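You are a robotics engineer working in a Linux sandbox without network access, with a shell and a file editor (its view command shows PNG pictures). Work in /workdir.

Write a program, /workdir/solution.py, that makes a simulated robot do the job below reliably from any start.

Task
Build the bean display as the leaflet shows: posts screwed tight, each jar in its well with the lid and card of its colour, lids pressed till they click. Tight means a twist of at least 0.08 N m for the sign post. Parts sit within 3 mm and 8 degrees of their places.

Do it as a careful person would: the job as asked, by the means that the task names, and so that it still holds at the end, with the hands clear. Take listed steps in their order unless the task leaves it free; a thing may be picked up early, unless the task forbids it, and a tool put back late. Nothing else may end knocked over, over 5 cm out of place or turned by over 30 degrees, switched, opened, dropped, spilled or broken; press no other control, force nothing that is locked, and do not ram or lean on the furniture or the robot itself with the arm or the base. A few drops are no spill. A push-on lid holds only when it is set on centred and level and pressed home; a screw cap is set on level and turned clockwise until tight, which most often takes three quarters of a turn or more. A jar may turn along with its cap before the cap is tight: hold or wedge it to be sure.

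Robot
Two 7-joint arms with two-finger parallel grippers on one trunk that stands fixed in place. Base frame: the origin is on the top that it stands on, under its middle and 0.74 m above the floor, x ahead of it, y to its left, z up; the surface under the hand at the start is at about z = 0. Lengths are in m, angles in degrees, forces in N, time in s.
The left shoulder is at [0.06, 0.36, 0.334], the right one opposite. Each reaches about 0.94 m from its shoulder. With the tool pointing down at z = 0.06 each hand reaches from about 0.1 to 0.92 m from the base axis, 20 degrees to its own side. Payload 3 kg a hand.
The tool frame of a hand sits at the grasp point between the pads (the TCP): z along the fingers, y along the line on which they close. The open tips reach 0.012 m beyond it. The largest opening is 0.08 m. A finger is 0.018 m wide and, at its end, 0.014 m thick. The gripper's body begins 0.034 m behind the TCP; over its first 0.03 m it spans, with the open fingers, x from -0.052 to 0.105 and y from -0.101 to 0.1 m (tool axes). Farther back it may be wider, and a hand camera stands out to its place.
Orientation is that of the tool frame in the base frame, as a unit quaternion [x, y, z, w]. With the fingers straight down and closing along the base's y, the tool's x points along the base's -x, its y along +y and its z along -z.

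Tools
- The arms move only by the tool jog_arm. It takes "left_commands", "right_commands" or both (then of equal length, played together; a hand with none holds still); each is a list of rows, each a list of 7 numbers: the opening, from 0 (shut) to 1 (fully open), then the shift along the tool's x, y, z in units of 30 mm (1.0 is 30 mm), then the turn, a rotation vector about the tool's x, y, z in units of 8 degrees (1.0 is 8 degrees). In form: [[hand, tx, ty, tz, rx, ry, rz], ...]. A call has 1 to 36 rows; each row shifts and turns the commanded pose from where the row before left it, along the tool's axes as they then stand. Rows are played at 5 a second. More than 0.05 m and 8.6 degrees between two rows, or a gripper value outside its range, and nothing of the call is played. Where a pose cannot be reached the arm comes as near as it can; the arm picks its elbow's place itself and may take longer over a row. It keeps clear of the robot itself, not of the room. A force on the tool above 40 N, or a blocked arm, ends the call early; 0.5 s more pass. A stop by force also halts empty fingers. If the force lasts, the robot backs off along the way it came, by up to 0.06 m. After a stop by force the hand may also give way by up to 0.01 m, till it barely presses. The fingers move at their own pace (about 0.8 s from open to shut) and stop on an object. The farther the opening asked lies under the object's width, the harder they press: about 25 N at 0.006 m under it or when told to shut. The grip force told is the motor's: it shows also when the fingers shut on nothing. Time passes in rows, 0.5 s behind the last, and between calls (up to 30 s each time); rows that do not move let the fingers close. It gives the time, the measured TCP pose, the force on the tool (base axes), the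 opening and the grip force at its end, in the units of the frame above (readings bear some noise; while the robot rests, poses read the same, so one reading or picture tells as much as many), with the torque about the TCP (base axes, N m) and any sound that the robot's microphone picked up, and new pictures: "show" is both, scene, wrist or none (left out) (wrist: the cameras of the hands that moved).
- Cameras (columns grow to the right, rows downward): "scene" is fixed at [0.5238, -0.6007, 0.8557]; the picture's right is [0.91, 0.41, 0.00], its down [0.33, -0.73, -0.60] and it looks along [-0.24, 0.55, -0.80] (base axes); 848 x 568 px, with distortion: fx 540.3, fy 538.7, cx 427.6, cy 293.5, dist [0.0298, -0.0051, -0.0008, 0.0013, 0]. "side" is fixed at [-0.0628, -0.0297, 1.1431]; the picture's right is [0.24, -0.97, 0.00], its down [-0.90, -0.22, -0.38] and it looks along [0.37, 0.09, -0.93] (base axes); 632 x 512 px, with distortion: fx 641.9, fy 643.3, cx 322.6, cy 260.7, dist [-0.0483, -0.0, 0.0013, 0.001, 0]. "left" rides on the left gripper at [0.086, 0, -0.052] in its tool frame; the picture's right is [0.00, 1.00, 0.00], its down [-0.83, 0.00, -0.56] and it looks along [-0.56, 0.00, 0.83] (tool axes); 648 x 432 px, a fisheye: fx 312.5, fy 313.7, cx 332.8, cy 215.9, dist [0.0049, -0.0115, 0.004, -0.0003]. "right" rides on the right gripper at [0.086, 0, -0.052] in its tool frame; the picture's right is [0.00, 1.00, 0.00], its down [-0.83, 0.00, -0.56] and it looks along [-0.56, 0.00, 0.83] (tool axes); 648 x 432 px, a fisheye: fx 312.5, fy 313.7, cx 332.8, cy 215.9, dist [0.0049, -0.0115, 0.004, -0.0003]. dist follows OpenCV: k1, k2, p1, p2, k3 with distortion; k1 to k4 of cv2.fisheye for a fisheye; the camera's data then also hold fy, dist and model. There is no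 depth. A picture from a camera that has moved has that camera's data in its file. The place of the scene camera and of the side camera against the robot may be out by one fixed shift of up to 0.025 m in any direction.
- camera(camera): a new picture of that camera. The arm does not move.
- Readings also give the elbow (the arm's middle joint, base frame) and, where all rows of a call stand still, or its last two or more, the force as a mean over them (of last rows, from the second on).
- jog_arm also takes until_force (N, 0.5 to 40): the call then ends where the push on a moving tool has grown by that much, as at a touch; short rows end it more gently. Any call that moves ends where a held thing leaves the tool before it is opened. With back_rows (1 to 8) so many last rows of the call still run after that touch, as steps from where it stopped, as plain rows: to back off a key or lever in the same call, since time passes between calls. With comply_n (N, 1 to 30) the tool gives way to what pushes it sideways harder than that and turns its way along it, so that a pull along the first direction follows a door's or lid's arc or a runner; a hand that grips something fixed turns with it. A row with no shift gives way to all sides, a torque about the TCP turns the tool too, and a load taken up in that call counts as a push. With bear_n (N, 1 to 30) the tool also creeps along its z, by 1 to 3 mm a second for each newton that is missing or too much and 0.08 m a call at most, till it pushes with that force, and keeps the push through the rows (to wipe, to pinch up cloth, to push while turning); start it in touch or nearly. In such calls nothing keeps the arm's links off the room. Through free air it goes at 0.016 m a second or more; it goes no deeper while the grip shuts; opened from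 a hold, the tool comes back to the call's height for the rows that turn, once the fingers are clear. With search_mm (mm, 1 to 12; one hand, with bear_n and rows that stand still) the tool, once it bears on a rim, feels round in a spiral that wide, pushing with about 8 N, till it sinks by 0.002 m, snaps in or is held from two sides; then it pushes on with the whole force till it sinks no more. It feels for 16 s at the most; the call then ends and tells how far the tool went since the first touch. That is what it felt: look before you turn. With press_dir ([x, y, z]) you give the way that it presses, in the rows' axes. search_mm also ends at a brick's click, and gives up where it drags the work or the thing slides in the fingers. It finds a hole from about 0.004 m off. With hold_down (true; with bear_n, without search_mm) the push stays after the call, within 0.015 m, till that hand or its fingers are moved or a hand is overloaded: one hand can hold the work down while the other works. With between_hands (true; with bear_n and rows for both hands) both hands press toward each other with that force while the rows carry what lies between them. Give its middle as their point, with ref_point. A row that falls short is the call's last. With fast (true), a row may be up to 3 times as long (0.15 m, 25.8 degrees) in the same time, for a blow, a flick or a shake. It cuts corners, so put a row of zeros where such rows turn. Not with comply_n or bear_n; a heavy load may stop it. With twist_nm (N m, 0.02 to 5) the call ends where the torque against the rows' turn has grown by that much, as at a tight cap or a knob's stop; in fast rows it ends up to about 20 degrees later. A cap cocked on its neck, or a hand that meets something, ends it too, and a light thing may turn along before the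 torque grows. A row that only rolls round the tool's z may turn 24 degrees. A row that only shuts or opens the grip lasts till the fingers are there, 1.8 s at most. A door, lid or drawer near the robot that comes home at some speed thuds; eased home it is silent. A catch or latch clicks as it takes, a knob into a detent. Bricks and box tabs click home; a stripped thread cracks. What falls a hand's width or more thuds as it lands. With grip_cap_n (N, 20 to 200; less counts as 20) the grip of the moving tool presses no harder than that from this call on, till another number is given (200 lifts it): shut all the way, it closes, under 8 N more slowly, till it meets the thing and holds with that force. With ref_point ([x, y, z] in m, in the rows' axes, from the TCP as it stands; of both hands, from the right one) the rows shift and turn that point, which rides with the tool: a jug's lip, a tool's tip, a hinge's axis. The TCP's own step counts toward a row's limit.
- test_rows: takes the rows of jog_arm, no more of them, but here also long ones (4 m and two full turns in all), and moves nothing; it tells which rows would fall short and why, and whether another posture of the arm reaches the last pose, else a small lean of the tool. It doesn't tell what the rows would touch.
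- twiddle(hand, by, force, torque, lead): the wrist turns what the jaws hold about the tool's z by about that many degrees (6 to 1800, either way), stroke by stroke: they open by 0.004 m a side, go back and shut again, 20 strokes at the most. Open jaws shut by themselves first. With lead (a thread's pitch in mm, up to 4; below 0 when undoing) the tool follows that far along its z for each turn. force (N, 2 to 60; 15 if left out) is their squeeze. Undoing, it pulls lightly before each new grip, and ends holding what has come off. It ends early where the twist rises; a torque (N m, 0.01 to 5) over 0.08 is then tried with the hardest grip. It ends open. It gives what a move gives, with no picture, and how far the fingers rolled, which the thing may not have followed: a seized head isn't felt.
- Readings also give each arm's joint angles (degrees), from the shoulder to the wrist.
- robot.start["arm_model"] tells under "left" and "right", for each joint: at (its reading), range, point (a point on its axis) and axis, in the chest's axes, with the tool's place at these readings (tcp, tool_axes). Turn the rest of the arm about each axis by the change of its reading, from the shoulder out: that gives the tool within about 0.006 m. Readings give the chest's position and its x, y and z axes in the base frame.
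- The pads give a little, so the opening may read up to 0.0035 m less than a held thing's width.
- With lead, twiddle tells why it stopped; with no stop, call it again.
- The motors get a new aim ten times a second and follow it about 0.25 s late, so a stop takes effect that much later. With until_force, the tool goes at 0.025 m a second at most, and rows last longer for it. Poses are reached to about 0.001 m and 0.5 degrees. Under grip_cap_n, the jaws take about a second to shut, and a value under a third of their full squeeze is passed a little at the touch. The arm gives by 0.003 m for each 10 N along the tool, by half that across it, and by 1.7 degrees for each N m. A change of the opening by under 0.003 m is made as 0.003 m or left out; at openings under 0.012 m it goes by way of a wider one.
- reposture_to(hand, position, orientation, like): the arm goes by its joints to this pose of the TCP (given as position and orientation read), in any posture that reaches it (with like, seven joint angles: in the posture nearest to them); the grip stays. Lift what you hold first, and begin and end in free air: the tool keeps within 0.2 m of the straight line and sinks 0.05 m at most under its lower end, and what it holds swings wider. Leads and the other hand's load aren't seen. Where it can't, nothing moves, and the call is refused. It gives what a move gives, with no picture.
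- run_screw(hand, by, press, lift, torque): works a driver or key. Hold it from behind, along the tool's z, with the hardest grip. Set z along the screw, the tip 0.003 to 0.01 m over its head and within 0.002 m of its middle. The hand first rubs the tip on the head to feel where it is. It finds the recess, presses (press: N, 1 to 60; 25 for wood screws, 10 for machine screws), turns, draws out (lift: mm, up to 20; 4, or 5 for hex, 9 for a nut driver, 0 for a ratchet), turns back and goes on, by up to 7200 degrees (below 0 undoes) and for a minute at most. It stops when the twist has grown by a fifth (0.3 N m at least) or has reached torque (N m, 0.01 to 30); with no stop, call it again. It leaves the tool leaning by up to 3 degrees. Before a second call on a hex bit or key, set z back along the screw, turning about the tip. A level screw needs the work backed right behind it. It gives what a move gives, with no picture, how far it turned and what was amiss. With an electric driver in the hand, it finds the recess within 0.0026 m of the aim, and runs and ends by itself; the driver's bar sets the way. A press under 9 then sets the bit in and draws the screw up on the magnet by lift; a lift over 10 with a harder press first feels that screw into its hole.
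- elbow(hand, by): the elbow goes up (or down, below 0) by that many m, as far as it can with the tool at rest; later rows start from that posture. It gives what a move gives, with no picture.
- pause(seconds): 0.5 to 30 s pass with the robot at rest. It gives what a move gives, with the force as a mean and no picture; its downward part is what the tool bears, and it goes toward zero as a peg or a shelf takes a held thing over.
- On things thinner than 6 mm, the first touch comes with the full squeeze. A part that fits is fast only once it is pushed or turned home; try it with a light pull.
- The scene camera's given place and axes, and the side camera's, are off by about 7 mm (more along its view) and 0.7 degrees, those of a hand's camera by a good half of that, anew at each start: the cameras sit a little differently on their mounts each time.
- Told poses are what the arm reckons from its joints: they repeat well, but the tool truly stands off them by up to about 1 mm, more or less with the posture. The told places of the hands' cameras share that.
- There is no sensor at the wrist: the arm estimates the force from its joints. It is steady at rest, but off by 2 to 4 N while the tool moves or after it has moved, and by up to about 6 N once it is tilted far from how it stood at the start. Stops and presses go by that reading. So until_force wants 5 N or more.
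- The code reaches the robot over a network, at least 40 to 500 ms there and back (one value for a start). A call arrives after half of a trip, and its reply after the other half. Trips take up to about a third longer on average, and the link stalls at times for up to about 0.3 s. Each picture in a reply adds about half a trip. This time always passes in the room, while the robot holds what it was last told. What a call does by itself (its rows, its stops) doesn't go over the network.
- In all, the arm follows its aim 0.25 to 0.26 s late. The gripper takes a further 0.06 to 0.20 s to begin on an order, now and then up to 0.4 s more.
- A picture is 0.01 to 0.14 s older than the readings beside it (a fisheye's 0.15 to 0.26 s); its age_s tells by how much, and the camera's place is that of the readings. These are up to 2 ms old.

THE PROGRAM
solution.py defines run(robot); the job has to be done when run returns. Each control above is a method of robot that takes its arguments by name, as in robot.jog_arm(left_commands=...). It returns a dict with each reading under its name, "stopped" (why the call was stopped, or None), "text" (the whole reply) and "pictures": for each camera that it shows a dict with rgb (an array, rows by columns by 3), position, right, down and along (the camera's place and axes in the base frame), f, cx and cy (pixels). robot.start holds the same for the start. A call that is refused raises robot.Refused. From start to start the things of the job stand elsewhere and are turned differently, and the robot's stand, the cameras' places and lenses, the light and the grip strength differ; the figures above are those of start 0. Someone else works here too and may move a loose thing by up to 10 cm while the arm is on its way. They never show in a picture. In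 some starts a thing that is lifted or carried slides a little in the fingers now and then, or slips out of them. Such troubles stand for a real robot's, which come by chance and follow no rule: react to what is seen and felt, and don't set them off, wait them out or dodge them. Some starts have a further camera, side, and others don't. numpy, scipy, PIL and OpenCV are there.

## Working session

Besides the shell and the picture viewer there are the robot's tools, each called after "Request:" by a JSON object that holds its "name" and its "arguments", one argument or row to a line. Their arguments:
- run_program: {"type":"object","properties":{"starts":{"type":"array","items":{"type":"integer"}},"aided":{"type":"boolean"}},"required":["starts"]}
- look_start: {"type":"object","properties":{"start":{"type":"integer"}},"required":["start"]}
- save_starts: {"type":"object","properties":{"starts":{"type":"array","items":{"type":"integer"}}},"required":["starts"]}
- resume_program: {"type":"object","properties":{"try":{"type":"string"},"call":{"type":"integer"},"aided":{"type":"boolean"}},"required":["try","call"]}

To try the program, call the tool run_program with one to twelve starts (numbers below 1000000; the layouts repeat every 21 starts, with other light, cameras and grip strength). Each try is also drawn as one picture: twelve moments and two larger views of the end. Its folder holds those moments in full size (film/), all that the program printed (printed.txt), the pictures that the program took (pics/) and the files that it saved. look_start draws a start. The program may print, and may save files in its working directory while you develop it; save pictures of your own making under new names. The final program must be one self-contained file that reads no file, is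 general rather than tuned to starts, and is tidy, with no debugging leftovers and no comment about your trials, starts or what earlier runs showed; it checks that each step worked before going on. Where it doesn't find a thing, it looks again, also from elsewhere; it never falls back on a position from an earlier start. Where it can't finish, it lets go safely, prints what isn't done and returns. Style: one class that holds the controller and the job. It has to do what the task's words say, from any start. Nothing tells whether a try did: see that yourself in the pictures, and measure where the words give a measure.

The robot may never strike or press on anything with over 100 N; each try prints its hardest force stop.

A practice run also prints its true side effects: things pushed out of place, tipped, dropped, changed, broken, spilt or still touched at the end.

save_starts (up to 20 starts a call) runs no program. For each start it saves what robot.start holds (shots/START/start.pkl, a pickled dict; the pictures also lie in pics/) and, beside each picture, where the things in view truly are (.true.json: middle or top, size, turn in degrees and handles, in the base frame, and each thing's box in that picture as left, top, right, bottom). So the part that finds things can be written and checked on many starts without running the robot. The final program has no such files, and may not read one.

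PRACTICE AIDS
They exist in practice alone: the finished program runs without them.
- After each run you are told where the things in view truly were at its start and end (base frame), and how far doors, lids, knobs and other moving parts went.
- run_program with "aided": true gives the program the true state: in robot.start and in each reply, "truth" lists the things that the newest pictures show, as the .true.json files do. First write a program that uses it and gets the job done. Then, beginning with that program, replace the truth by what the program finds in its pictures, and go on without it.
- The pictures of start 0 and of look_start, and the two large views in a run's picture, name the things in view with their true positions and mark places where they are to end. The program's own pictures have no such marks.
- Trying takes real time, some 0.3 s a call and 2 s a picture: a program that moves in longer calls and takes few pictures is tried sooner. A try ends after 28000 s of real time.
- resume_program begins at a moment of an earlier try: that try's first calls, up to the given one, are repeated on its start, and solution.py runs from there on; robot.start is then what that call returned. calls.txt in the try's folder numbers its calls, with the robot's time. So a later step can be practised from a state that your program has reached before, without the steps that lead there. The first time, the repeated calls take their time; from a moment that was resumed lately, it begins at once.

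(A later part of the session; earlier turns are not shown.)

```bash
cd /workdir/dev; cat p3_motion.py p4_look.py
```

```text
class BeanDisplay:
    """The controller and the job."""

    def __init__(self, robot):
        self.robot = robot
        self.readings = dict(robot.start)
        self.arms = {hand: arm_from(robot.start, hand) for hand in HANDS}
        self.opening = {hand: FULL_OPENING for hand in HANDS}
        self.aim = {hand: self.pose(hand) for hand in HANDS}
        self.mount = {hand: np.zeros(6) for hand in HANDS}
        self.held = {hand: None for hand in HANDS}
        self.things = []
        self.sites = []
        self.base = None
        self.order = []
        self.grey = {}
        self.surveyed = False
        self.random = np.random.default_rng(0)

    # ------------------------------------------------------------------------------------ readings

    def call(self, control, **arguments):
        reply = getattr(self.robot, control)(**arguments)
        self.readings.update(reply)
        return reply

    def pose(self, hand):
        return (np.array(self.readings[hand + "_position"]),
                Rotation.from_quat(self.readings[hand + "_orientation"]).as_matrix())

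    def joints(self, hand):
        return np.array(self.readings[hand + "_joint angles"])

    def width(self, hand):
        return self.readings[hand + "_width"]

    def push(self, hand):
        return np.array(self.readings[hand + "_contact_force"])

    # --------------------------------------------------------------------------------- short moves

    def jog(self, hand, rows, **options):
        """Plays rows of (shift in m, turn in degrees) and keeps track of the commanded pose."""
        p, R = self.aim[hand]
        commands = []
        for shift, turn in rows:
            commands.append([float(v) for v in (self.opening[hand] / FULL_OPENING,
                                                *np.divide(shift, 0.03), *np.divide(turn, 8))])
            p, R = p + R @ shift, R @ turn_matrix(turn)
        reply = self.call("jog_arm", **{hand + "_commands": commands}, **options)
        real_p, real_R = self.pose(hand)
        astray = np.linalg.norm(real_p - p) > 0.004 or np.linalg.norm(turn_vector(real_R @ R.T)) > 2
        self.aim[hand] = (real_p, real_R) if reply["stopped"] or astray or "bear_n" in options else (p, R)
        return reply

    def stand(self, hand, rows=1, **options):
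        return self.jog(hand, [(np.zeros(3), np.zeros(3))] * rows, **options)

    def move(self, hand, p, R=None, step=0.02, **options):
        """Moves the tool in a straight line, by at most step a row."""
        p0, R0 = self.aim[hand]
        turn = np.zeros(3) if R is None else turn_vector(R0.T @ R)
        count = int(np.clip(np.ceil(max(np.linalg.norm(p - p0) / step, np.linalg.norm(turn) / 6)), 1, 34))
        rows = [((R0 @ turn_matrix(turn * i / count)).T @ (p - p0) / count, turn / count) for i in range(count)]
        return self.jog(hand, rows, **options)

    def set_opening(self, hand, opening, **options):
        self.opening[hand] = float(np.clip(opening, 0, FULL_OPENING))
        return self.stand(hand, **options)

    # ---------------------------------------------------------------------------------- clearances

    def in_hands(self):
        """The things that the hands hold, brought up to where they now are."""
        for hand, thing in self.held.items():
            if thing is not None:
                p, R = self.pose(hand)
                thing.p, thing.R = p + R @ thing.grip.p, R @ thing.grip.R
        return [thing for thing in self.held.values() if thing is not None]

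    def bulks(self, without=(), within=None):
        """The solids of all that stands about, less the given things and those right at a point."""
        gone = [*without, *self.held.values()]
        return [piece for thing in self.things if not any(thing is other for other in gone)
                for piece in bulk_of(thing) if within is None or distance_to(piece, within) > 0.01]

    def solids(self, without=()):
        """All that an arm must keep off; the wall on the right and the next bench lie by the base."""
        middle = self.base.p[1] if self.base else 0.08
        sides = [solid([0.3, min(middle - 0.72, -0.62) - 0.5, 0.5], [1.5, 0.5, 1]),
                 solid([0.3, middle + 0.74 + 0.5, 0], [1.5, 0.5, 0.35])]
        return ROOM + MAST + sides + self.bulks(without) + ([] if self.surveyed else UNSEEN)

    def load_balls(self, hand, opening=None):
        """The hand and what it holds, in the tool frame."""
        thing = self.held[hand]
        if thing is None:
            return hand_balls(hand, self.opening[hand] if opening is None else opening)
        balls = balls_of(thing.kind)
        balls[:, :3] = balls[:, :3] @ thing.grip.R.T + thing.grip.p
        return np.vstack([hand_balls(hand, self.width(hand)), balls])

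    def hand_gap(self, balls, p, R, solids):
        return gap_to(solids + FEET, balls[:, :3] @ np.swapaxes(R, 1, 2) + p[:, None], balls[:, 3])

    def arm_gap(self, hand, q, solids, other=True):
        """How clear the links are of the room, and they and the hand of the robot, less a margin."""
        arm = self.arms[hand]
        p, R = tool_pose(arm, q)
        coarse = hand_balls(hand, FULL_OPENING)
        coarse = np.vstack([coarse[coarse[:, 3] > 0.02], [[0, y, -0.005, 0.02] for y in (-0.045, 0, 0.045)]])
        centres = np.concatenate([link_balls(arm, q), coarse[:, :3] @ np.swapaxes(R, 1, 2) + p[:, None]], 1)
        radii = np.r_[arm.balls[:, 3], coarse[:, 3]]
        link = np.r_[arm.link, np.full(len(coarse), 6)]
        upper, lower = link <= 1, link >= 5
        gaps = [gap_to(solids, centres[:, link < 6], radii[link < 6]),
                gap_to(FEET, centres[:, link >= 4], radii[link >= 4]),
                gap_between(centres[:, lower], radii[lower], centres[:, upper], radii[upper])]
        if other is not False:
            mate = self.mate(hand)
            posture = (self.joints(mate) if other is True else other)[None]
            mate_p, mate_R = tool_pose(self.arms[mate], posture)
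            load = self.load_balls(mate)
            load = load[(load[:, 3] > 0.0085) | (np.arange(len(load)) % 12 == 0)]
            others = np.vstack([link_balls(self.arms[mate], posture)[0], load[:, :3] @ mate_R[0].T + mate_p])
            gaps.append(gap_between(centres, radii, others, np.r_[self.arms[mate].balls[:, 3], load[:, 3]]) - 0.01)
        return np.min(gaps, 0) - 0.008

    def posture_gap(self, hand, q, other=True):
        solids = self.solids()
        return np.minimum(self.arm_gap(hand, q, solids, other),
                          self.hand_gap(self.load_balls(hand), *tool_pose(self.arms[hand], q), solids))

    @staticmethod
    def mate(hand):
        return HANDS[1 - HANDS.index(hand)]

    def postures_for(self, hand, p, R, solids, other=False):
        """For each pose the easiest clear posture, and its cost, which is infinite if there is none."""
        arm = self.arms[hand]
        seeds = seed_postures(arm, hand, p, R)
        count = seeds.shape[1]
        q, reached = solve_arm(arm, seeds.reshape(-1, 7), np.repeat(p, count, 0), np.repeat(R, count, 0))
        cost = np.full(len(q), np.inf)
        if reached.any():
            gap = self.arm_gap(hand, q[reached], solids, other)
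            cost[reached] = np.where(gap > 0, strain(arm, q[reached]) + 2 * np.clip(1 - gap / 0.03, 0, 1), np.inf)
        best = cost.reshape(-1, count).argmin(1) + count * np.arange(len(p))
        return q[best], cost[best]

    # ----------------------------------------------------------------------------------- long ways

    def leg(self, hand, a, b):
        """Postures from a to b, close enough to check; what is carried stays upright."""
        arm, thing = self.arms[hand], self.held[hand]
        hops = int(np.ceil(max(1, np.max(np.abs(b - a) / [40, 40, 50, 40, 60, 50, 110]))))
        stops = np.linspace(a, b, hops + 1)
        while True:
            dense = np.concatenate([np.linspace(u, v, 10, endpoint=False) for u, v in zip(stops, stops[1:])])
            if thing is None or lean(tool_pose(arm, dense)[1] @ thing.grip.R).max() < 10 + lean(
                    tool_pose(arm, stops[[0, -1]])[1] @ thing.grip.R).max():
                return stops[1:], dense
            if len(stops) > 9:
                return None
            stops = np.linspace(a, b, 2 * len(stops) - 1)
            p, R = tool_pose(arm, stops[1:-1])
            stops[1:-1] = solve_arm(arm, stops[1:-1], p, levelled(R, thing.grip.R[:, 2]), 12)[0]

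    def way_points(self, hand, start, goal, spread):
        """Postures through which a way may lead: over both ends, between them and at random."""
        arm, thing = self.arms[hand], self.held[hand]
        share = np.r_[0, 0, 0, 1, 1, 1, 0.5, 0.5, 0.5, self.random.random(spread)]
        q = start + share[:, None] * (goal - start)
        p, R = tool_pose(arm, q)
        p[:, 2] += np.r_[[0.06, 0.12, 0.2] * 3, self.random.uniform(0.05, 0.3, spread)]
        p[9:, :2] += self.random.normal([0.05, 0], 0.1, (spread, 2))
        q[9:] += self.random.random((spread, 1)) ** 2 * (FOLDED - q[9:]) * [0.5, 1, 1, 1, 1, 1, 0]
        if thing is not None:
            R = levelled(R, thing.grip.R[:, 2])
        q = solve_arm(arm, q, p, R, 15)[0]
        if thing is not None:
            q = q[lean(tool_pose(arm, q)[1] @ thing.grip.R) < 5]
        return q[self.posture_gap(hand, q) > 0.015] if len(q) else q

    def find_way(self, hand, goal):
        """The stops of a short clear way to a posture, or None."""
        start = self.joints(hand)
        ends = self.posture_gap(hand, np.array([start, goal]))
        for spread, margin in ((0, 0.02), (25, 0.02), (50, 0.012), (80, 0.006)) if ends[1] > 0 else ():
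            nodes = np.vstack([start, goal, self.way_points(hand, start, goal, spread)])
            gaps = self.posture_gap(hand, nodes)
            queue, done = [(0.0, 0.0, 0, 0, [])], set()
            while queue:
                _, length, node, before, stops = heapq.heappop(queue)
                if node in done:
                    continue
                if node != before:
                    leg = self.leg(hand, nodes[before], nodes[node])
                    if leg is None:
                        continue
                    along = np.linspace(0, 1, len(leg[1]), endpoint=False)
                    needed = np.minimum(margin, np.minimum(gaps[before] - 0.003 + 2 * margin * along,
                                                           gaps[node] - 0.003 + 2 * margin * (1 - along)))
                    if (self.posture_gap(hand, leg[1]) < needed).any():
                        continue
                    stops = stops + list(leg[0])
                if node == 1:
                    return stops
                done.add(node)
                for onward in set(range(len(nodes))) - done:
                    so_far = length + np.linalg.norm(nodes[onward] - nodes[node]) + 15
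                    heapq.heappush(queue, (so_far + np.linalg.norm(nodes[onward] - goal), so_far, onward, node, stops))
        return None

    def give_way(self, hand, posture):
        """Folds an arm up where it is far from the other, as that stands and on its way to a posture."""
        arm, mate = self.arms[hand], self.mate(hand)
        choices = np.array([[turn, lift, 0, elbow, 0, 85, 0] for turn in range(-60, 61, 20)
                            for lift, elbow in ((-40, 135), (-35, 95), (-20, 70))], float)
        way = np.linspace(self.joints(mate), posture, 4)
        others = np.vstack([*link_balls(self.arms[mate], way), tool_pose(self.arms[mate], way)[0]])
        own = np.concatenate([link_balls(arm, choices)[:, arm.link >= 3], tool_pose(arm, choices)[0][:, None]], 1)
        apart = gap_between(own, np.zeros(own.shape[1]), others, 0.0)
        room = [self.arm_gap(mate, posture[None], [], choice)[0] for choice in choices]
        cost = (np.linalg.norm(choices - self.joints(hand), axis=1) / 2000 - np.minimum(apart, 0.45)
                - 20 * np.minimum(room, 0.025))
        clear = self.posture_gap(hand, choices) > 0.03
        for goal in choices[clear][np.argsort(cost[clear])]:
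            if np.abs(goal - self.joints(hand)).max() < 10 or self.follow(hand, self.find_way(hand, goal)):
                return

    def travel(self, hand, goal):
        """Takes the arm to a posture, with the other arm out of the way; False if it didn't get there."""
        mate, load = self.mate(hand), self.held[hand]
        crowded = self.posture_gap(hand, goal[None])[0] < self.posture_gap(hand, goal[None], False)[0] - 0.01
        for attempt in range(3):
            if (crowded or attempt) and self.held[mate] is None:
                self.give_way(mate, goal)
            if self.follow(hand, self.find_way(hand, goal)):
                return True
            if load is not None and not self.holds(hand, load.kind):
                break
        return False

    def follow(self, hand, stops):
        return stops is not None and all(self.hop(hand, q) for q in stops)

    def hop(self, hand, q, halvings=2):
        """Goes by the joints to a near posture; in shorter hops if the robot refuses."""
        p, R = tool_pose(self.arms[hand], q[None])
        try:
            reply = self.call("reposture_to", hand=hand, position=p[0].tolist(), like=q.tolist(),
                              orientation=Rotation.from_matrix(R[0]).as_quat().tolist())
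        except self.robot.Refused:
            return halvings > 0 and all(self.hop(hand, stop, halvings - 1) for stop in ((self.joints(hand) + q) / 2, q))
        self.aim[hand] = self.pose(hand) if reply["stopped"] else (p[0], R[0])
        return not reply["stopped"]

    # ------------------------------------------------------------------------------------- looking

    def look(self, hand):
        """A new picture from a hand's camera, taken once the arm has settled."""
        picture = self.stand(hand, 2, show="wrist")["pictures"][hand]
        rgb = picture["rgb"].astype(np.float32)
        if hand not in self.grey:
            tints = rgb[20:280:4, 80:-80:4].reshape(-1, 3) + 1
            self.grey[hand] = np.median(tints / tints[:, 1:2], 0)
        axes = np.array([picture["right"], picture["down"], picture["along"]]).T
        view = Record(hand=hand, rgb=rgb / self.grey[hand], maps={}, told_p=np.array(picture["position"]),
                      told_R=Rotation.from_matrix(axes).as_matrix(), lens=np.r_[picture["dist"][::-1], 1],
                      focal=np.array([picture["f"], picture["fy"]]), centre=np.array([picture["cx"], picture["cy"]]),
                      solids=placed(hand_solids(self.width(hand)), *self.pose(hand))
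                      + self.robot_solids(hand, self.joints(hand)))
        return mounted(view, self.mount[hand])

    def robot_solids(self, hand, q):
        """The parts of the robot that may stand in the way of a hand's camera."""
        mate = self.mate(hand)
        solids = FEET + MAST + placed(hand_solids(self.width(mate)), *self.pose(mate))
        for arm, posture, last in ((self.arms[hand], q, 3), (self.arms[mate], self.joints(mate), 6)):
            solids += [solid(centre, [0.85 * radius] * 3, 0.85 * radius) for centre, radius, link
                       in zip(link_balls(arm, posture[None])[0], arm.balls[:, 3], arm.link) if link <= last]
        return solids

    def look_from(self, hand, eyes, R, target=None, penalty=0.0):
        """The view from the easiest of some camera places that has the target in sight, or None."""
        q, cost = self.postures_for(hand, eyes - R @ CAMERA_AT, R, self.solids())
        usable = np.flatnonzero(cost < 1.6)
        cost = cost + penalty + np.linalg.norm(q - self.joints(hand), axis=1) / 250
        for i in sorted(usable, key=lambda i: cost[i]):
            if self.posture_gap(hand, q[i:i + 1], False)[0] < 0.015:
                continue
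            if target is not None and hidden(eyes[i], target[None], FEET + MAST + self.bulks(within=target))[0]:
                continue
            if self.travel(hand, q[i]):
                return self.look(hand)
        return None

    def look_at(self, hand, target, distance, unlike=(), pitches=(0, 17, 34)):
        """A view of a point, with the camera turned otherwise than in the given views; or None."""
        R = np.array([pointing_down(yaw, pitch) for yaw in range(0, 360, 30) for pitch in pitches])
        along = R @ CAMERA_ALONG
        penalty = sum(3 * np.exp(-((along - view.R[:, 2]) ** 2).sum(1) / 0.15
                                 - ((R[:, :, 1] - view.R[:, 0]) ** 2).sum(1) / 1.5) for view in unlike)
        return self.look_from(hand, target - distance * along, R, target, penalty)

    def look_down(self, hand, x, y, z, pitch):
        return self.look_from(hand, np.array([[x, y, z]]), pointing_down(0, pitch)[None])

    def register(self, view):
        """Shifts a view by what the base shows its place to be off."""
        solids = self.bulks([self.base]) + [piece for thing in self.in_hands() for piece in bulk_of(thing, 0.003)]
        seen = fit([view], self.base, free(0.001, 0.001, 0.0007, 0.15, 0.15, 0.2),
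                   reaches(view, self.base.p, 0.003), solids)
        if seen.match > 0.5 and seen.cover > 0.08:
            turn = self.base.R @ seen.R.T
            view.p, view.R = self.base.p + turn @ (view.p - seen.p), turn @ view.R
        return view

    # ----------------------------------------------------------------------------------- the survey

    def sight_base(self, view, base):
        seen = fit([view], base, free(0.02, 0.02, 0.02, 2, 2, 3), (14, 8, 4, 2.5, 2), [])
        return seen if seen.match > 0.7 and seen.cover > 0.55 else None

    def find_base(self):
        for hand, x, y in (("right", 0.26, -0.02), ("left", 0.26, 0.1), ("right", 0.36, -0.2), ("left", 0.38, 0.0)):
            view = self.look_down(hand, x, y, 0.42, 34)
            seen = view and self.sight_base(view, find_bar([view], "base", "wood", BASE_HALF, BASE_TOP))
            if seen:
                self.base = part("base", seen.p * [1, 1, 0], spin(UP, heading(seen.R)))
                self.things.append(self.base)
                return view
        raise RuntimeError("the base was not found")

    def survey_side(self, hand, views):
        """Adds views of the base from all round and of one side of the table; calibrates the camera on them."""
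        side, middle = SIDE[hand], self.base.p[1]
        for _ in range(5):
            view = self.look_at(hand, self.base.p + BASE_TOP * UP, 0.3, [v for v in views if v.hand == hand])
            views += [view] if view else []
        for place in ((0.18, side * 0.14, 0.34, 34), (0.42, middle + side * 0.08, 0.40, 10),
                      (0.44, middle + side * 0.33, 0.38, 25), (0.26, middle + side * 0.48, 0.36, 34)):
            view = self.look_down(hand, *place)
            views += [view] if view else []
        own = [view for view in views if view.hand == hand]
        sightings = [(view, seen) for view in own if (seen := self.sight_base(view, self.base))]
        if len(sightings) < 3:
            raise RuntimeError(f"the {hand} camera could not be calibrated on the base")
        self.mount[hand], p, R = solve_mount(*zip(*sightings))
        for view in own:
            mounted(view, self.mount[hand])
        return p, R

    def identify(self, views, wanted, found):
        """Adds the wanted parts that the views show to those found, and returns those still wanted."""
        missing = []
        for kind, colour, count in wanted:
            places = [thing for thing in search(views, kind, colour, bulk_of(self.base))
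                      if certainty(thing) > (0.7 if kind == "disc" else 0.45)]
            if len(places) < count:
                missing.append((kind, colour, count))
            else:
                found += places[:count]
        return missing

    def sweep(self):
        """Closer views of the table, spot by spot."""
        for x, y in ((0.47, -0.1), (0.1, 0.15), (0.1, -0.15), (0.35, -0.33), (0.35, 0.33), (0.5, 0.25),
                     (0.15, 0.42), (0.15, -0.42), (0.5, -0.4), (0.5, 0.45)):
            target = np.array([x, self.base.p[1] + y, 0.03])
            views = [self.look_at(hand, target, 0.34, pitches=(5, 17)) for hand in HANDS]
            yield [view for view in views if view]

    def survey(self):
        """Finds the base, calibrates both cameras, finds all the parts and reads the leaflet."""
        for hand in HANDS:
            p = self.aim[hand][0]
            self.move(hand, np.array([min(p[0], 0.5), p[1], max(p[2], 0.33)]), step=0.04)
        views = [self.find_base()]
        poses = [self.survey_side(hand, views) for hand in reversed(HANDS)]
        self.base.p = np.mean([p for p, _ in poses], 0)
        self.base.R = spin(UP, np.mean([heading(R) for _, R in poses]))
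        found, further = [], self.sweep()
        missing = self.identify(views, WANTED, found)
        while missing and (more := next(further, None)) is not None:
            views += more
            missing = self.identify(views, missing, found)
        if missing:
            raise RuntimeError("not found: " + ", ".join(f"{colour or 'a'} {kind}" for kind, colour, _ in missing))
        self.things += [thing for thing in found if thing.kind != "disc"]
        self.read_leaflet([thing for thing in found if thing.kind == "disc"])
        posts, cards = self.all_of("post"), self.all_of("card")
        self.things += [part("holder", *midway(posts, posts[0].p - posts[1].p)),
                        part("rack", *midway(cards, sum(card.R[:, 1] for card in cards)))]
        self.surveyed = True

    def read_leaflet(self, discs):
        """Takes the colours' order, from left to right, and the leaflet's own place from its view from above."""
        discs = sorted(discs, key=lambda disc: -disc.p[1])
        if any(abs(np.linalg.norm(a.p - b.p) - DISC_PITCH) > 0.005 for a, b in zip(discs, discs[1:])):
            raise RuntimeError("the leaflet could not be read")
        self.order = [disc.colour for disc in discs]
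        p, R = midway(discs, discs[0].p - discs[-1].p)
        self.things.append(part("leaflet", p - R @ DISCS_AT, R))

    def all_of(self, kind):
        return [thing for thing in self.things if thing.kind == kind]
```

```bash
cd /workdir/dev; cat p5_plan.py p6_handle.py p7_job.py
```

```text
    # ------------------------------------------------------------------------------------ planning

    def stances(self, hand, thing, grips, play, solids):
        """For those grips that have one, the easiest way for a hand to come straight down to a thing."""
        how, arm = HANDLING[thing.kind], self.arms[hand]
        p, R = (np.concatenate(column) for column in zip(*(tool_at(thing, grip, how.turns) for grip in grips)))
        rise = (how.depth + RISE) * UP
        balls = hand_balls(hand, max(how.width + play, NARROWEST))
        centres = balls[:, :3] @ np.swapaxes(R, 1, 2) + p[:, None]
        near = [body for body in solids + FEET if distance_to(body, p[0]) < 0.25]
        clear, cost = np.arange(len(p)), np.zeros(len(p))
        for body in sorted(near, key=lambda body: distance_to(body, p[0])):
            gap = np.min([gap_to([body], centres[clear] + share * rise, balls[:, 3], 0.02)
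                          for share in (0, 0.15, 0.4, 0.7, 1)], 0)
            cost[clear] += 3 * (1 - gap / 0.02) ** 4
            clear = clear[gap > 0.001]
            if not len(clear):
                return []
        p, R = p[clear], R[clear]
        above, effort = self.postures_for(hand, p + rise, R, solids)
        below, reached = solve_arm(arm, above, p, R, 12, ease=False)
        reached &= self.arm_gap(hand, below, solids, False) > 0
        middle = thing.p + thing.R @ BULK[thing.kind][-1].centre
        unseen = hidden(middle, p + rise + R @ CAMERA_AT, [body for body in near if distance_to(body, middle) > 0.005])
        cost = (cost[clear] + np.where(reached, (effort + strain(arm, below)) / 2, np.inf) + unseen
                + np.linalg.norm(above - self.joints(hand), axis=1) / 500)
        best = {clear[i] // len(how.turns): i for i in np.argsort(-cost) if np.isfinite(cost[i])}
        return [Record(hand=hand, grip=grips[number], turn=how.turns[clear[i] % len(how.turns)], above=above[i],
                       cost=cost[i]) for number, i in best.items()]

    def putting_stances(self, hand, site, grips, solids):
        released = altered(site, p=site.p + CARD_SLIDE * (site.kind == "card") * UP)
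        return self.stances(hand, released, grips, RELEASE_PLAY, solids)

    def plan(self, thing, site, solids):
        """The best stance from which to take a thing so that it can also be put on a site, or None."""
        play, plans = APPROACH_PLAY / (1 + (thing.host is not None)), []
        for low, high in ((0, 1), (1, 2.5), (2.5, np.inf)):
            grips = [grip for grip in grips_for(thing.kind) if low <= grip.cost < high]
            for hand in HANDS if grips and all(plan.cost > 2 * low + 2 for plan in plans) else ():
                takes = self.stances(hand, thing, grips, play, solids + bulk_of(thing))
                puts = takes and self.putting_stances(hand, site, [take.grip for take in takes], solids)
                plans += [altered(take, cost=take.grip.cost + take.cost + put.cost, play=play, site=site)
                          for take in takes for put in puts if put.grip is take.grip]
        return min(plans, key=lambda plan: plan.cost, default=None)

    def spare_sites(self, thing, site, solids):
        """Where a thing can be put down meanwhile: a card in a free slot, others on open table."""
        if thing.kind in ("card", "post"):
            return [altered(other) for other in self.sites if other.kind == thing.kind and other is not site
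                    and all(np.linalg.norm(other.p - known.p) > 0.01 for known in self.all_of(thing.kind))]
        spots = np.mgrid[0.12:0.56:0.02, -0.48:0.49:0.02, :1].reshape(3, -1).T + self.base.p * EY
        balls, R = balls_of(thing.kind), spin(UP, heading(thing.R))
        room = gap_to(solids[1:] + FEET, spots[:, None] + balls[:, :3] @ R.T, balls[:, 3], 0.09)
        chosen = []
        for i in np.argsort(0.1 * np.linalg.norm(spots - [0.38, self.base.p[1], 0], axis=1) - room):
            if room[i] > 0.015 and len(chosen) < 5 and all(np.linalg.norm(spots[i] - p) > 0.1 for p in chosen):
                chosen.append(spots[i])
        return [part(thing.kind, p, R, thing.colour) for p in chosen]

    def relay(self, thing, site, solids, later):
        """A plan that takes a thing to a spare site from which, among the later solids, it can go on."""
        for spare in self.spare_sites(thing, site, solids + later[1:]):
            plan = self.plan(spare, site, later) and self.plan(thing, spare, solids)
            if plan:
                return plan
        return None

    # ----------------------------------------------------------------------------- keeping track

    def sight(self, views, thing, freedom, error, without=()):
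        """A copy of a known thing, fitted to views in which it may be off by so much."""
        solids = self.bulks([thing, *without]) + [piece for other in self.in_hands() if other is not thing
                                                  for piece in bulk_of(other, 0.001)]
        return fit(views, thing, freedom, reaches(views[0], thing.p, error), solids)

    def track_base(self, view):
        """Follows the base, which is loose, with all that sits on it or is to."""
        seen = self.sight([view], self.base, free(0.0015, 0.0015, 0, 0, 0, 0.4), 0.003)
        if seen.match > 0.5 and seen.cover > 0.08:
            origin, turn = self.base.p, seen.R @ self.base.R.T
            for thing in [self.base, *self.sites, *(thing for thing in self.things if thing.host is not None)]:
                thing.p, thing.R = seen.p + turn @ (thing.p - origin), turn @ thing.R

    def relocate(self, thing):
        """Finds a loose thing anew, first round where it was; False if it is nowhere to be seen."""
        views, middle = [], thing.p * [1, 1, 0] + 0.03 * UP
        hands = sorted(HANDS, key=lambda hand: np.linalg.norm(self.pose(hand)[0] - middle))
        close = ([self.look_at(hand, middle, distance, views)] for hand in hands for distance in (0.26, 0.33, 0.3))
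        for more in itertools.chain(close, self.sweep()):
            views += [view for view in more if view]
            for seen in search(views, thing.kind, thing.colour, self.bulks([thing])) if len(views) > 1 else ():
                if certainty(seen) > 0.5 and seen.cover > 1.1 and all(
                        np.linalg.norm(seen.p - other.p) > 0.015 for other in self.all_of(thing.kind) if other is not thing):
                    thing.p, thing.R, thing.sunk, thing.host = seen.p, seen.R, seen.sunk, None
                    return True
        return False

    def holds(self, hand, kind):
        return abs(self.width(hand) - HANDLING[kind].width + 0.0004) < 0.002

    def sight_load(self, hand, views):
        """Measures how a held thing sits between the fingers; returns by how much it had slid."""
        thing, (tcp, axes) = self.held[hand], self.pose(hand)
        self.in_hands()
        sightings = []
        for slide in (1, 6):
            turns = axes.T * [[0.2], [slide], [0.2 * (thing.kind in ("card", "sign"))]]
            freedom = np.vstack([np.c_[axes.T * [[0.001 * slide], [0.001], [0.001 * slide]], np.zeros((3, 3))],
                                 np.c_[np.radians(np.cross(turns, thing.p - tcp)), turns]])
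            sightings.append(self.sight(views, thing, freedom, 0.002 + 0.002 * slide))
        seen = sightings[int(sightings[1].match > sightings[0].match + 0.1)]
        if seen.match < 0.4:
            return 0.0
        thing.grip = Record(p=(seen.p - tcp) @ axes, R=axes.T @ seen.R)
        return np.linalg.norm(seen.p - thing.p) + 0.05 * np.linalg.norm(np.radians(turn_vector(seen.R @ thing.R.T)))

    # ------------------------------------------------------------------------ taking and letting go

    def reach(self, thing, stance, trusting):
        """Brings the open fingers round a thing; False if it isn't where it was thought to be."""
        hand = stance.hand
        self.set_opening(hand, max(HANDLING[thing.kind].width + stance.play, NARROWEST))
        if not self.travel(hand, stance.above):
            return False
        seen = self.sight([self.look(hand)], thing, sliding(thing.kind, 0.003), 0.005)
        if seen.match > 0.45 and seen.cover > 0.15:
            thing.p, thing.R = seen.p, seen.R
        elif seen.cover > 0.3 or not trusting:
            return False
        p, R = tool_at(thing, stance.grip, stance.turn)
        if not self.move(hand, p + 0.03 * UP, R, step=0.012, until_force=10)["stopped"]:
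            self.move(hand, p, R, step=0.004, until_force=9)
        if np.linalg.norm(self.pose(hand)[0] - p) < 0.003:
            return True
        self.rise(hand, thing.kind)
        return False

    def take(self, thing, stance, trusting):
        """Grips a thing and lifts it; False if it was not caught."""
        hand = stance.hand
        if not self.reach(thing, stance, trusting):
            return False
        opening = self.opening[hand]
        self.set_opening(hand, 0, rows=2)
        if self.holds(hand, thing.kind):
            tcp, axes = self.pose(hand)
            thing.grip = Record(p=(thing.p - tcp) @ axes * [1, 0, 1], R=stance.grip.R)
            self.held[hand], thing.sunk, thing.host = thing, 0.0, None
        else:
            self.set_opening(hand, opening)
        self.rise(hand, thing.kind)
        return self.held[hand] is not None

    def rise(self, hand, kind):
        p, R = self.aim[hand]
        steps = [0.004] * 5 + [(HANDLING[kind].depth + RISE - 0.02) / 6] * 6
        self.jog(hand, [(step * UP @ R, np.zeros(3)) for step in steps])

    def let_go(self, hand):
        thing = self.held[hand]
        self.in_hands()
        self.held[hand] = None
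        self.set_opening(hand, max(HANDLING[thing.kind].width + RELEASE_PLAY, NARROWEST), rows=2)
        self.rise(hand, thing.kind)

    # -------------------------------------------------------------------------------------- seating

    def bear(self, hand, force, **options):
        """Presses straight down and gives way sideways; whether something clicked."""
        reply = self.stand(hand, 12, bear_n=force, press_dir=(-UP @ self.pose(hand)[1]).tolist(), **options)
        return any(sound in str(reply.get("heard")) for sound in ("snap", "click"))

    def watch_sign(self, hand):
        """A view of the sign's end, which only the other hand's camera can have; or None."""
        mate = self.mate(hand)
        end = self.base.p + self.base.R @ [HOLE_X, SIDE[mate] * HOLE_Y, BASE_TOP + WOOD + PIN + HOVER]
        for distance in (0.2, 0.27):
            view = self.look_at(mate, end, distance)
            if view:
                return self.register(view)
        return None

    def take_aim(self, hand, site):
        """Brings the held thing over a site; returns the tool's pose that seats it, or None."""
        thing, how = self.held[hand], HANDLING[site.kind]
        for _ in range(3):
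            stances = self.putting_stances(hand, site, [thing.grip], self.solids())
            if not stances or not self.travel(hand, stances[0].above):
                return None
            p, R = tool_at(site, thing.grip, stances[0].turn)
            self.move(hand, p + (how.depth + HOVER) * UP, R, step=0.012, until_force=10)
            views = [self.look(hand)]
            if not self.holds(hand, thing.kind):
                return None
            self.track_base(views[0])
            if thing.kind == "sign" and site.host is not None:
                views += filter(None, [self.watch_sign(hand)])
            if self.sight_load(hand, views) < 0.005:
                return tool_at(self.centred(site, views[0]), thing.grip, stances[0].turn)
            self.rise(hand, thing.kind)
        return None

    def centred(self, site, view):
        """A site as it lies on its jar or its pin, which have some play."""
        if site.host is None or site.host is self.base:
            return site
        host = min(self.all_of(site.host.kind), key=lambda thing: np.linalg.norm(thing.p - site.host.p))
        shown = altered(host, kind="pin") if host.kind == "post" else host
        seen = self.sight([view], shown, sliding(host.kind, 0.001), 0.003, [host])
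        return altered(site, p=np.r_[(seen if seen.match > 0.5 and seen.cover > 0.3 else host).p[:2], site.p[2]])

    def lower(self, hand, site, p, R):
        """Lowers the held thing into its seat, feeling round where it is caught; whether it got in."""
        how = HANDLING[site.kind]
        end = p + CARD_SLIDE * UP if site.kind == "card" else p - 0.002 * UP
        self.move(hand, p + (how.depth + 0.002) * UP, R, step=0.004, until_force=10)
        self.move(hand, end, R, step=0.0015, until_force=7)
        if self.pose(hand)[0][2] - max(end[2], p[2]) > how.short and site.host is not None:
            self.bear(hand, 8, search_mm=3)
            if site.kind == "card":
                self.move(hand, np.r_[self.aim[hand][0][:2], max(end[2], self.aim[hand][0][2])], step=0.003)
        return self.pose(hand)[0][2] - max(end[2], p[2]) < how.short and self.holds(hand, site.kind)

    def screw(self, hand):
        """Turns the post between the fingers until it is tight; whether it is."""
        start = self.pose(hand)[0]
        for torque in (1.2 * TIGHT, 1.2 * TIGHT, TIGHT):
            reply = self.call("twiddle", hand=hand, by=1300, force=20, torque=torque, lead=THREAD_PITCH)
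            self.aim[hand], self.opening[hand] = self.pose(hand), self.width(hand)
            if reply["stopped"]:
                break
            self.move(hand, np.r_[start[:2], self.aim[hand][0][2]])
        if "torque asked" not in str(reply["stopped"]):
            return False
        self.call("twiddle", hand=hand, by=40, force=20, torque=1.6 * TIGHT)
        self.aim[hand], self.opening[hand] = self.pose(hand), self.width(hand)
        return True

    def put(self, hand, site):
        """Seats the held thing on a site, makes it fast where that is its place, and lets go."""
        thing = self.held[hand]
        for _ in range(4):
            aim = self.take_aim(hand, site)
            if aim is None:
                return False
            if self.lower(hand, site, *aim):
                final = any(site is other for other in self.sites)
                if final and site.kind == "post" and lean(self.pose(hand)[1] * [1, -1, -1]) < 2:
                    site.fast = self.screw(hand)
                elif final and site.kind in ("lid", "finial"):
                    site.fast = self.bear(hand, CLICK_FORCE, comply_n=2) or site.kind == "finial"
                self.let_go(hand)
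                thing.p, thing.R, thing.sunk, thing.host = site.p, site.R, site.sunk, site.host
                return True
            self.rise(hand, site.kind)
        return False

    def sits(self, thing, site, views):
        """Whether the views show a thing on its site."""
        yaw = 1.5 * (thing.kind in ("card", "sign"))
        seen = self.sight(views, thing, free(0.002, 0.002, 0.003, 1.5, 1.5, yaw), 0.005)
        top = seen.R @ BULK[thing.kind][-1].centre + seen.p - site.R @ BULK[thing.kind][-1].centre - site.p
        return seen.match > 0.45 and seen.cover > 0.15 and np.linalg.norm(top) < 0.0025 and lean(seen.R) < 5

    # -------------------------------------------------------------------------------------- the job

    def lay_out(self):
        """The sites of all the parts, in the leaflet's order."""
        def site(kind, colour, host, x, y, z):
            return altered(part(kind, self.base.p + self.base.R @ [x, y, z], self.base.R, colour),
                           host=host, fast=kind not in ("post", "lid"), done=False)

        stations, floor = list(zip(self.order, STATIONS)), BASE_TOP - WELL_DEPTH
        posts = [site("post", None, self.base, HOLE_X, y, BASE_TOP) for y in (HOLE_Y, -HOLE_Y)]
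        jars = [site("jar", colour, self.base, WELL_X, y, floor) for colour, y in stations]
        self.sites = [
            *posts, *jars,
            *(site("lid", colour, jar, WELL_X, y, floor + JAR_HEIGHT - LID_DEPTH) for jar, (colour, y) in zip(jars, stations)),
            *(site("card", colour, self.base, SLOT_X, y, BASE_TOP - SLOT_DEPTH) for colour, y in stations),
            site("sign", None, self.base, HOLE_X, 0, BASE_TOP + WOOD),
            *(site("finial", None, post, HOLE_X, y, BASE_TOP + WOOD + PIN - FINIAL_DEPTH)
              for post, y in zip(posts, (HOLE_Y, -HOLE_Y)))]

    def parts_for(self, site):
        """The parts that suit a site and don't yet sit on a finished one."""
        return [thing for thing in self.all_of(site.kind) if thing.colour == site.colour
                and not any(other.done and other.thing is thing for other in self.sites)]

    def clear_ahead(self):
        """Moves parts that the growing display would hem in to open table."""
        for number, kind in enumerate(STEPS):
            earlier = [site for site in self.sites if site.kind in STEPS[:number]]
            gone = [thing for thing in self.things if thing.kind in STEPS[:number]]
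            for thing in self.all_of(kind) if kind in ("lid", "sign", "finial") else ():
                later = self.solids(gone + [thing]) + [piece for site in earlier for piece in bulk_of(site)]
                site = next(site for site in self.sites if (site.kind, site.colour) == (kind, thing.colour))
                if not any(self.stances(hand, thing, grips, APPROACH_PLAY, later + bulk_of(thing))
                           for grips in (grips_for(kind)[:3], grips_for(kind)[3:]) for hand in HANDS):
                    for trusting in (False, True):
                        plan = self.relay(thing, site, self.solids([thing]), later)
                        if plan is None or self.carry_out(thing, plan, trusting):
                            break

    def choose(self, sites):
        """The part to move next and its plan. One that needs a relay goes first, while seats are free."""
        direct = []
        for site in sites:
            pairs = [(thing, self.plan(thing, site, self.solids([thing]))) for thing in self.parts_for(site)]
            direct += [pair for pair in pairs if pair[1]]
            for thing, _ in pairs if not any(plan for _, plan in pairs) else ():
                plan = self.relay(thing, site, self.solids([thing]), self.solids([thing]))
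                if plan:
                    return thing, plan
        return min(direct, key=lambda pair: pair[1].cost - 50 * (pair[0].host is not None), default=None)

    def carry_out(self, thing, plan, trusting):
        """Takes a thing and puts it on the plan's site; where that fails, finds out where it now is."""
        hand = plan.hand
        if self.take(thing, plan, trusting) and self.put(hand, plan.site):
            return True
        if self.held[hand] is not None:
            if self.holds(hand, thing.kind):
                raise RuntimeError(f"the {thing.kind} could not be seated")
            self.in_hands()
            self.held[hand] = None
        if not self.relocate(thing):
            raise RuntimeError(f"the {thing.kind} was lost")
        return False

    def do_step(self, kind):
        failed = None
        for _ in range(14):
            sites = [site for site in self.sites if site.kind == kind and not site.done]
            choice = sites and self.choose(sites)
            if not choice:
                break
            thing, plan = choice
            if not self.carry_out(thing, plan, thing is failed):
                failed = thing
            elif any(plan.site is site for site in sites):
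                plan.site.thing, plan.site.done = thing, self.finish(thing, plan.site, plan.hand)
        if any(site.kind == kind and not site.done for site in self.sites):
            raise RuntimeError(f"no way was found to seat each {kind}")

    def finish(self, thing, site, hand):
        """Checks a part that was just let go, and makes it fast if it is not yet."""
        view = self.look(hand)
        self.track_base(view)
        if site.kind == "post" and not site.fast:
            upright = grips_for("post")[:1]
            stances = [stance for hand in HANDS for stance in
                       self.stances(hand, thing, upright, APPROACH_PLAY, self.solids())]
            stance = min(stances, key=lambda stance: stance.cost)
            if self.reach(thing, altered(stance, play=APPROACH_PLAY), True):
                site.fast = self.screw(stance.hand)
                self.rise(stance.hand, "post")
                view = self.look(stance.hand)
                self.track_base(view)
        self.sits(thing, site, [view])
        return site.fast

    def build(self):
        self.survey()
        self.lay_out()
        self.clear_ahead()
        for kind in STEPS:
            self.do_step(kind)
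        for hand in HANDS:
            self.give_way(hand, self.joints(self.mate(hand)))
```

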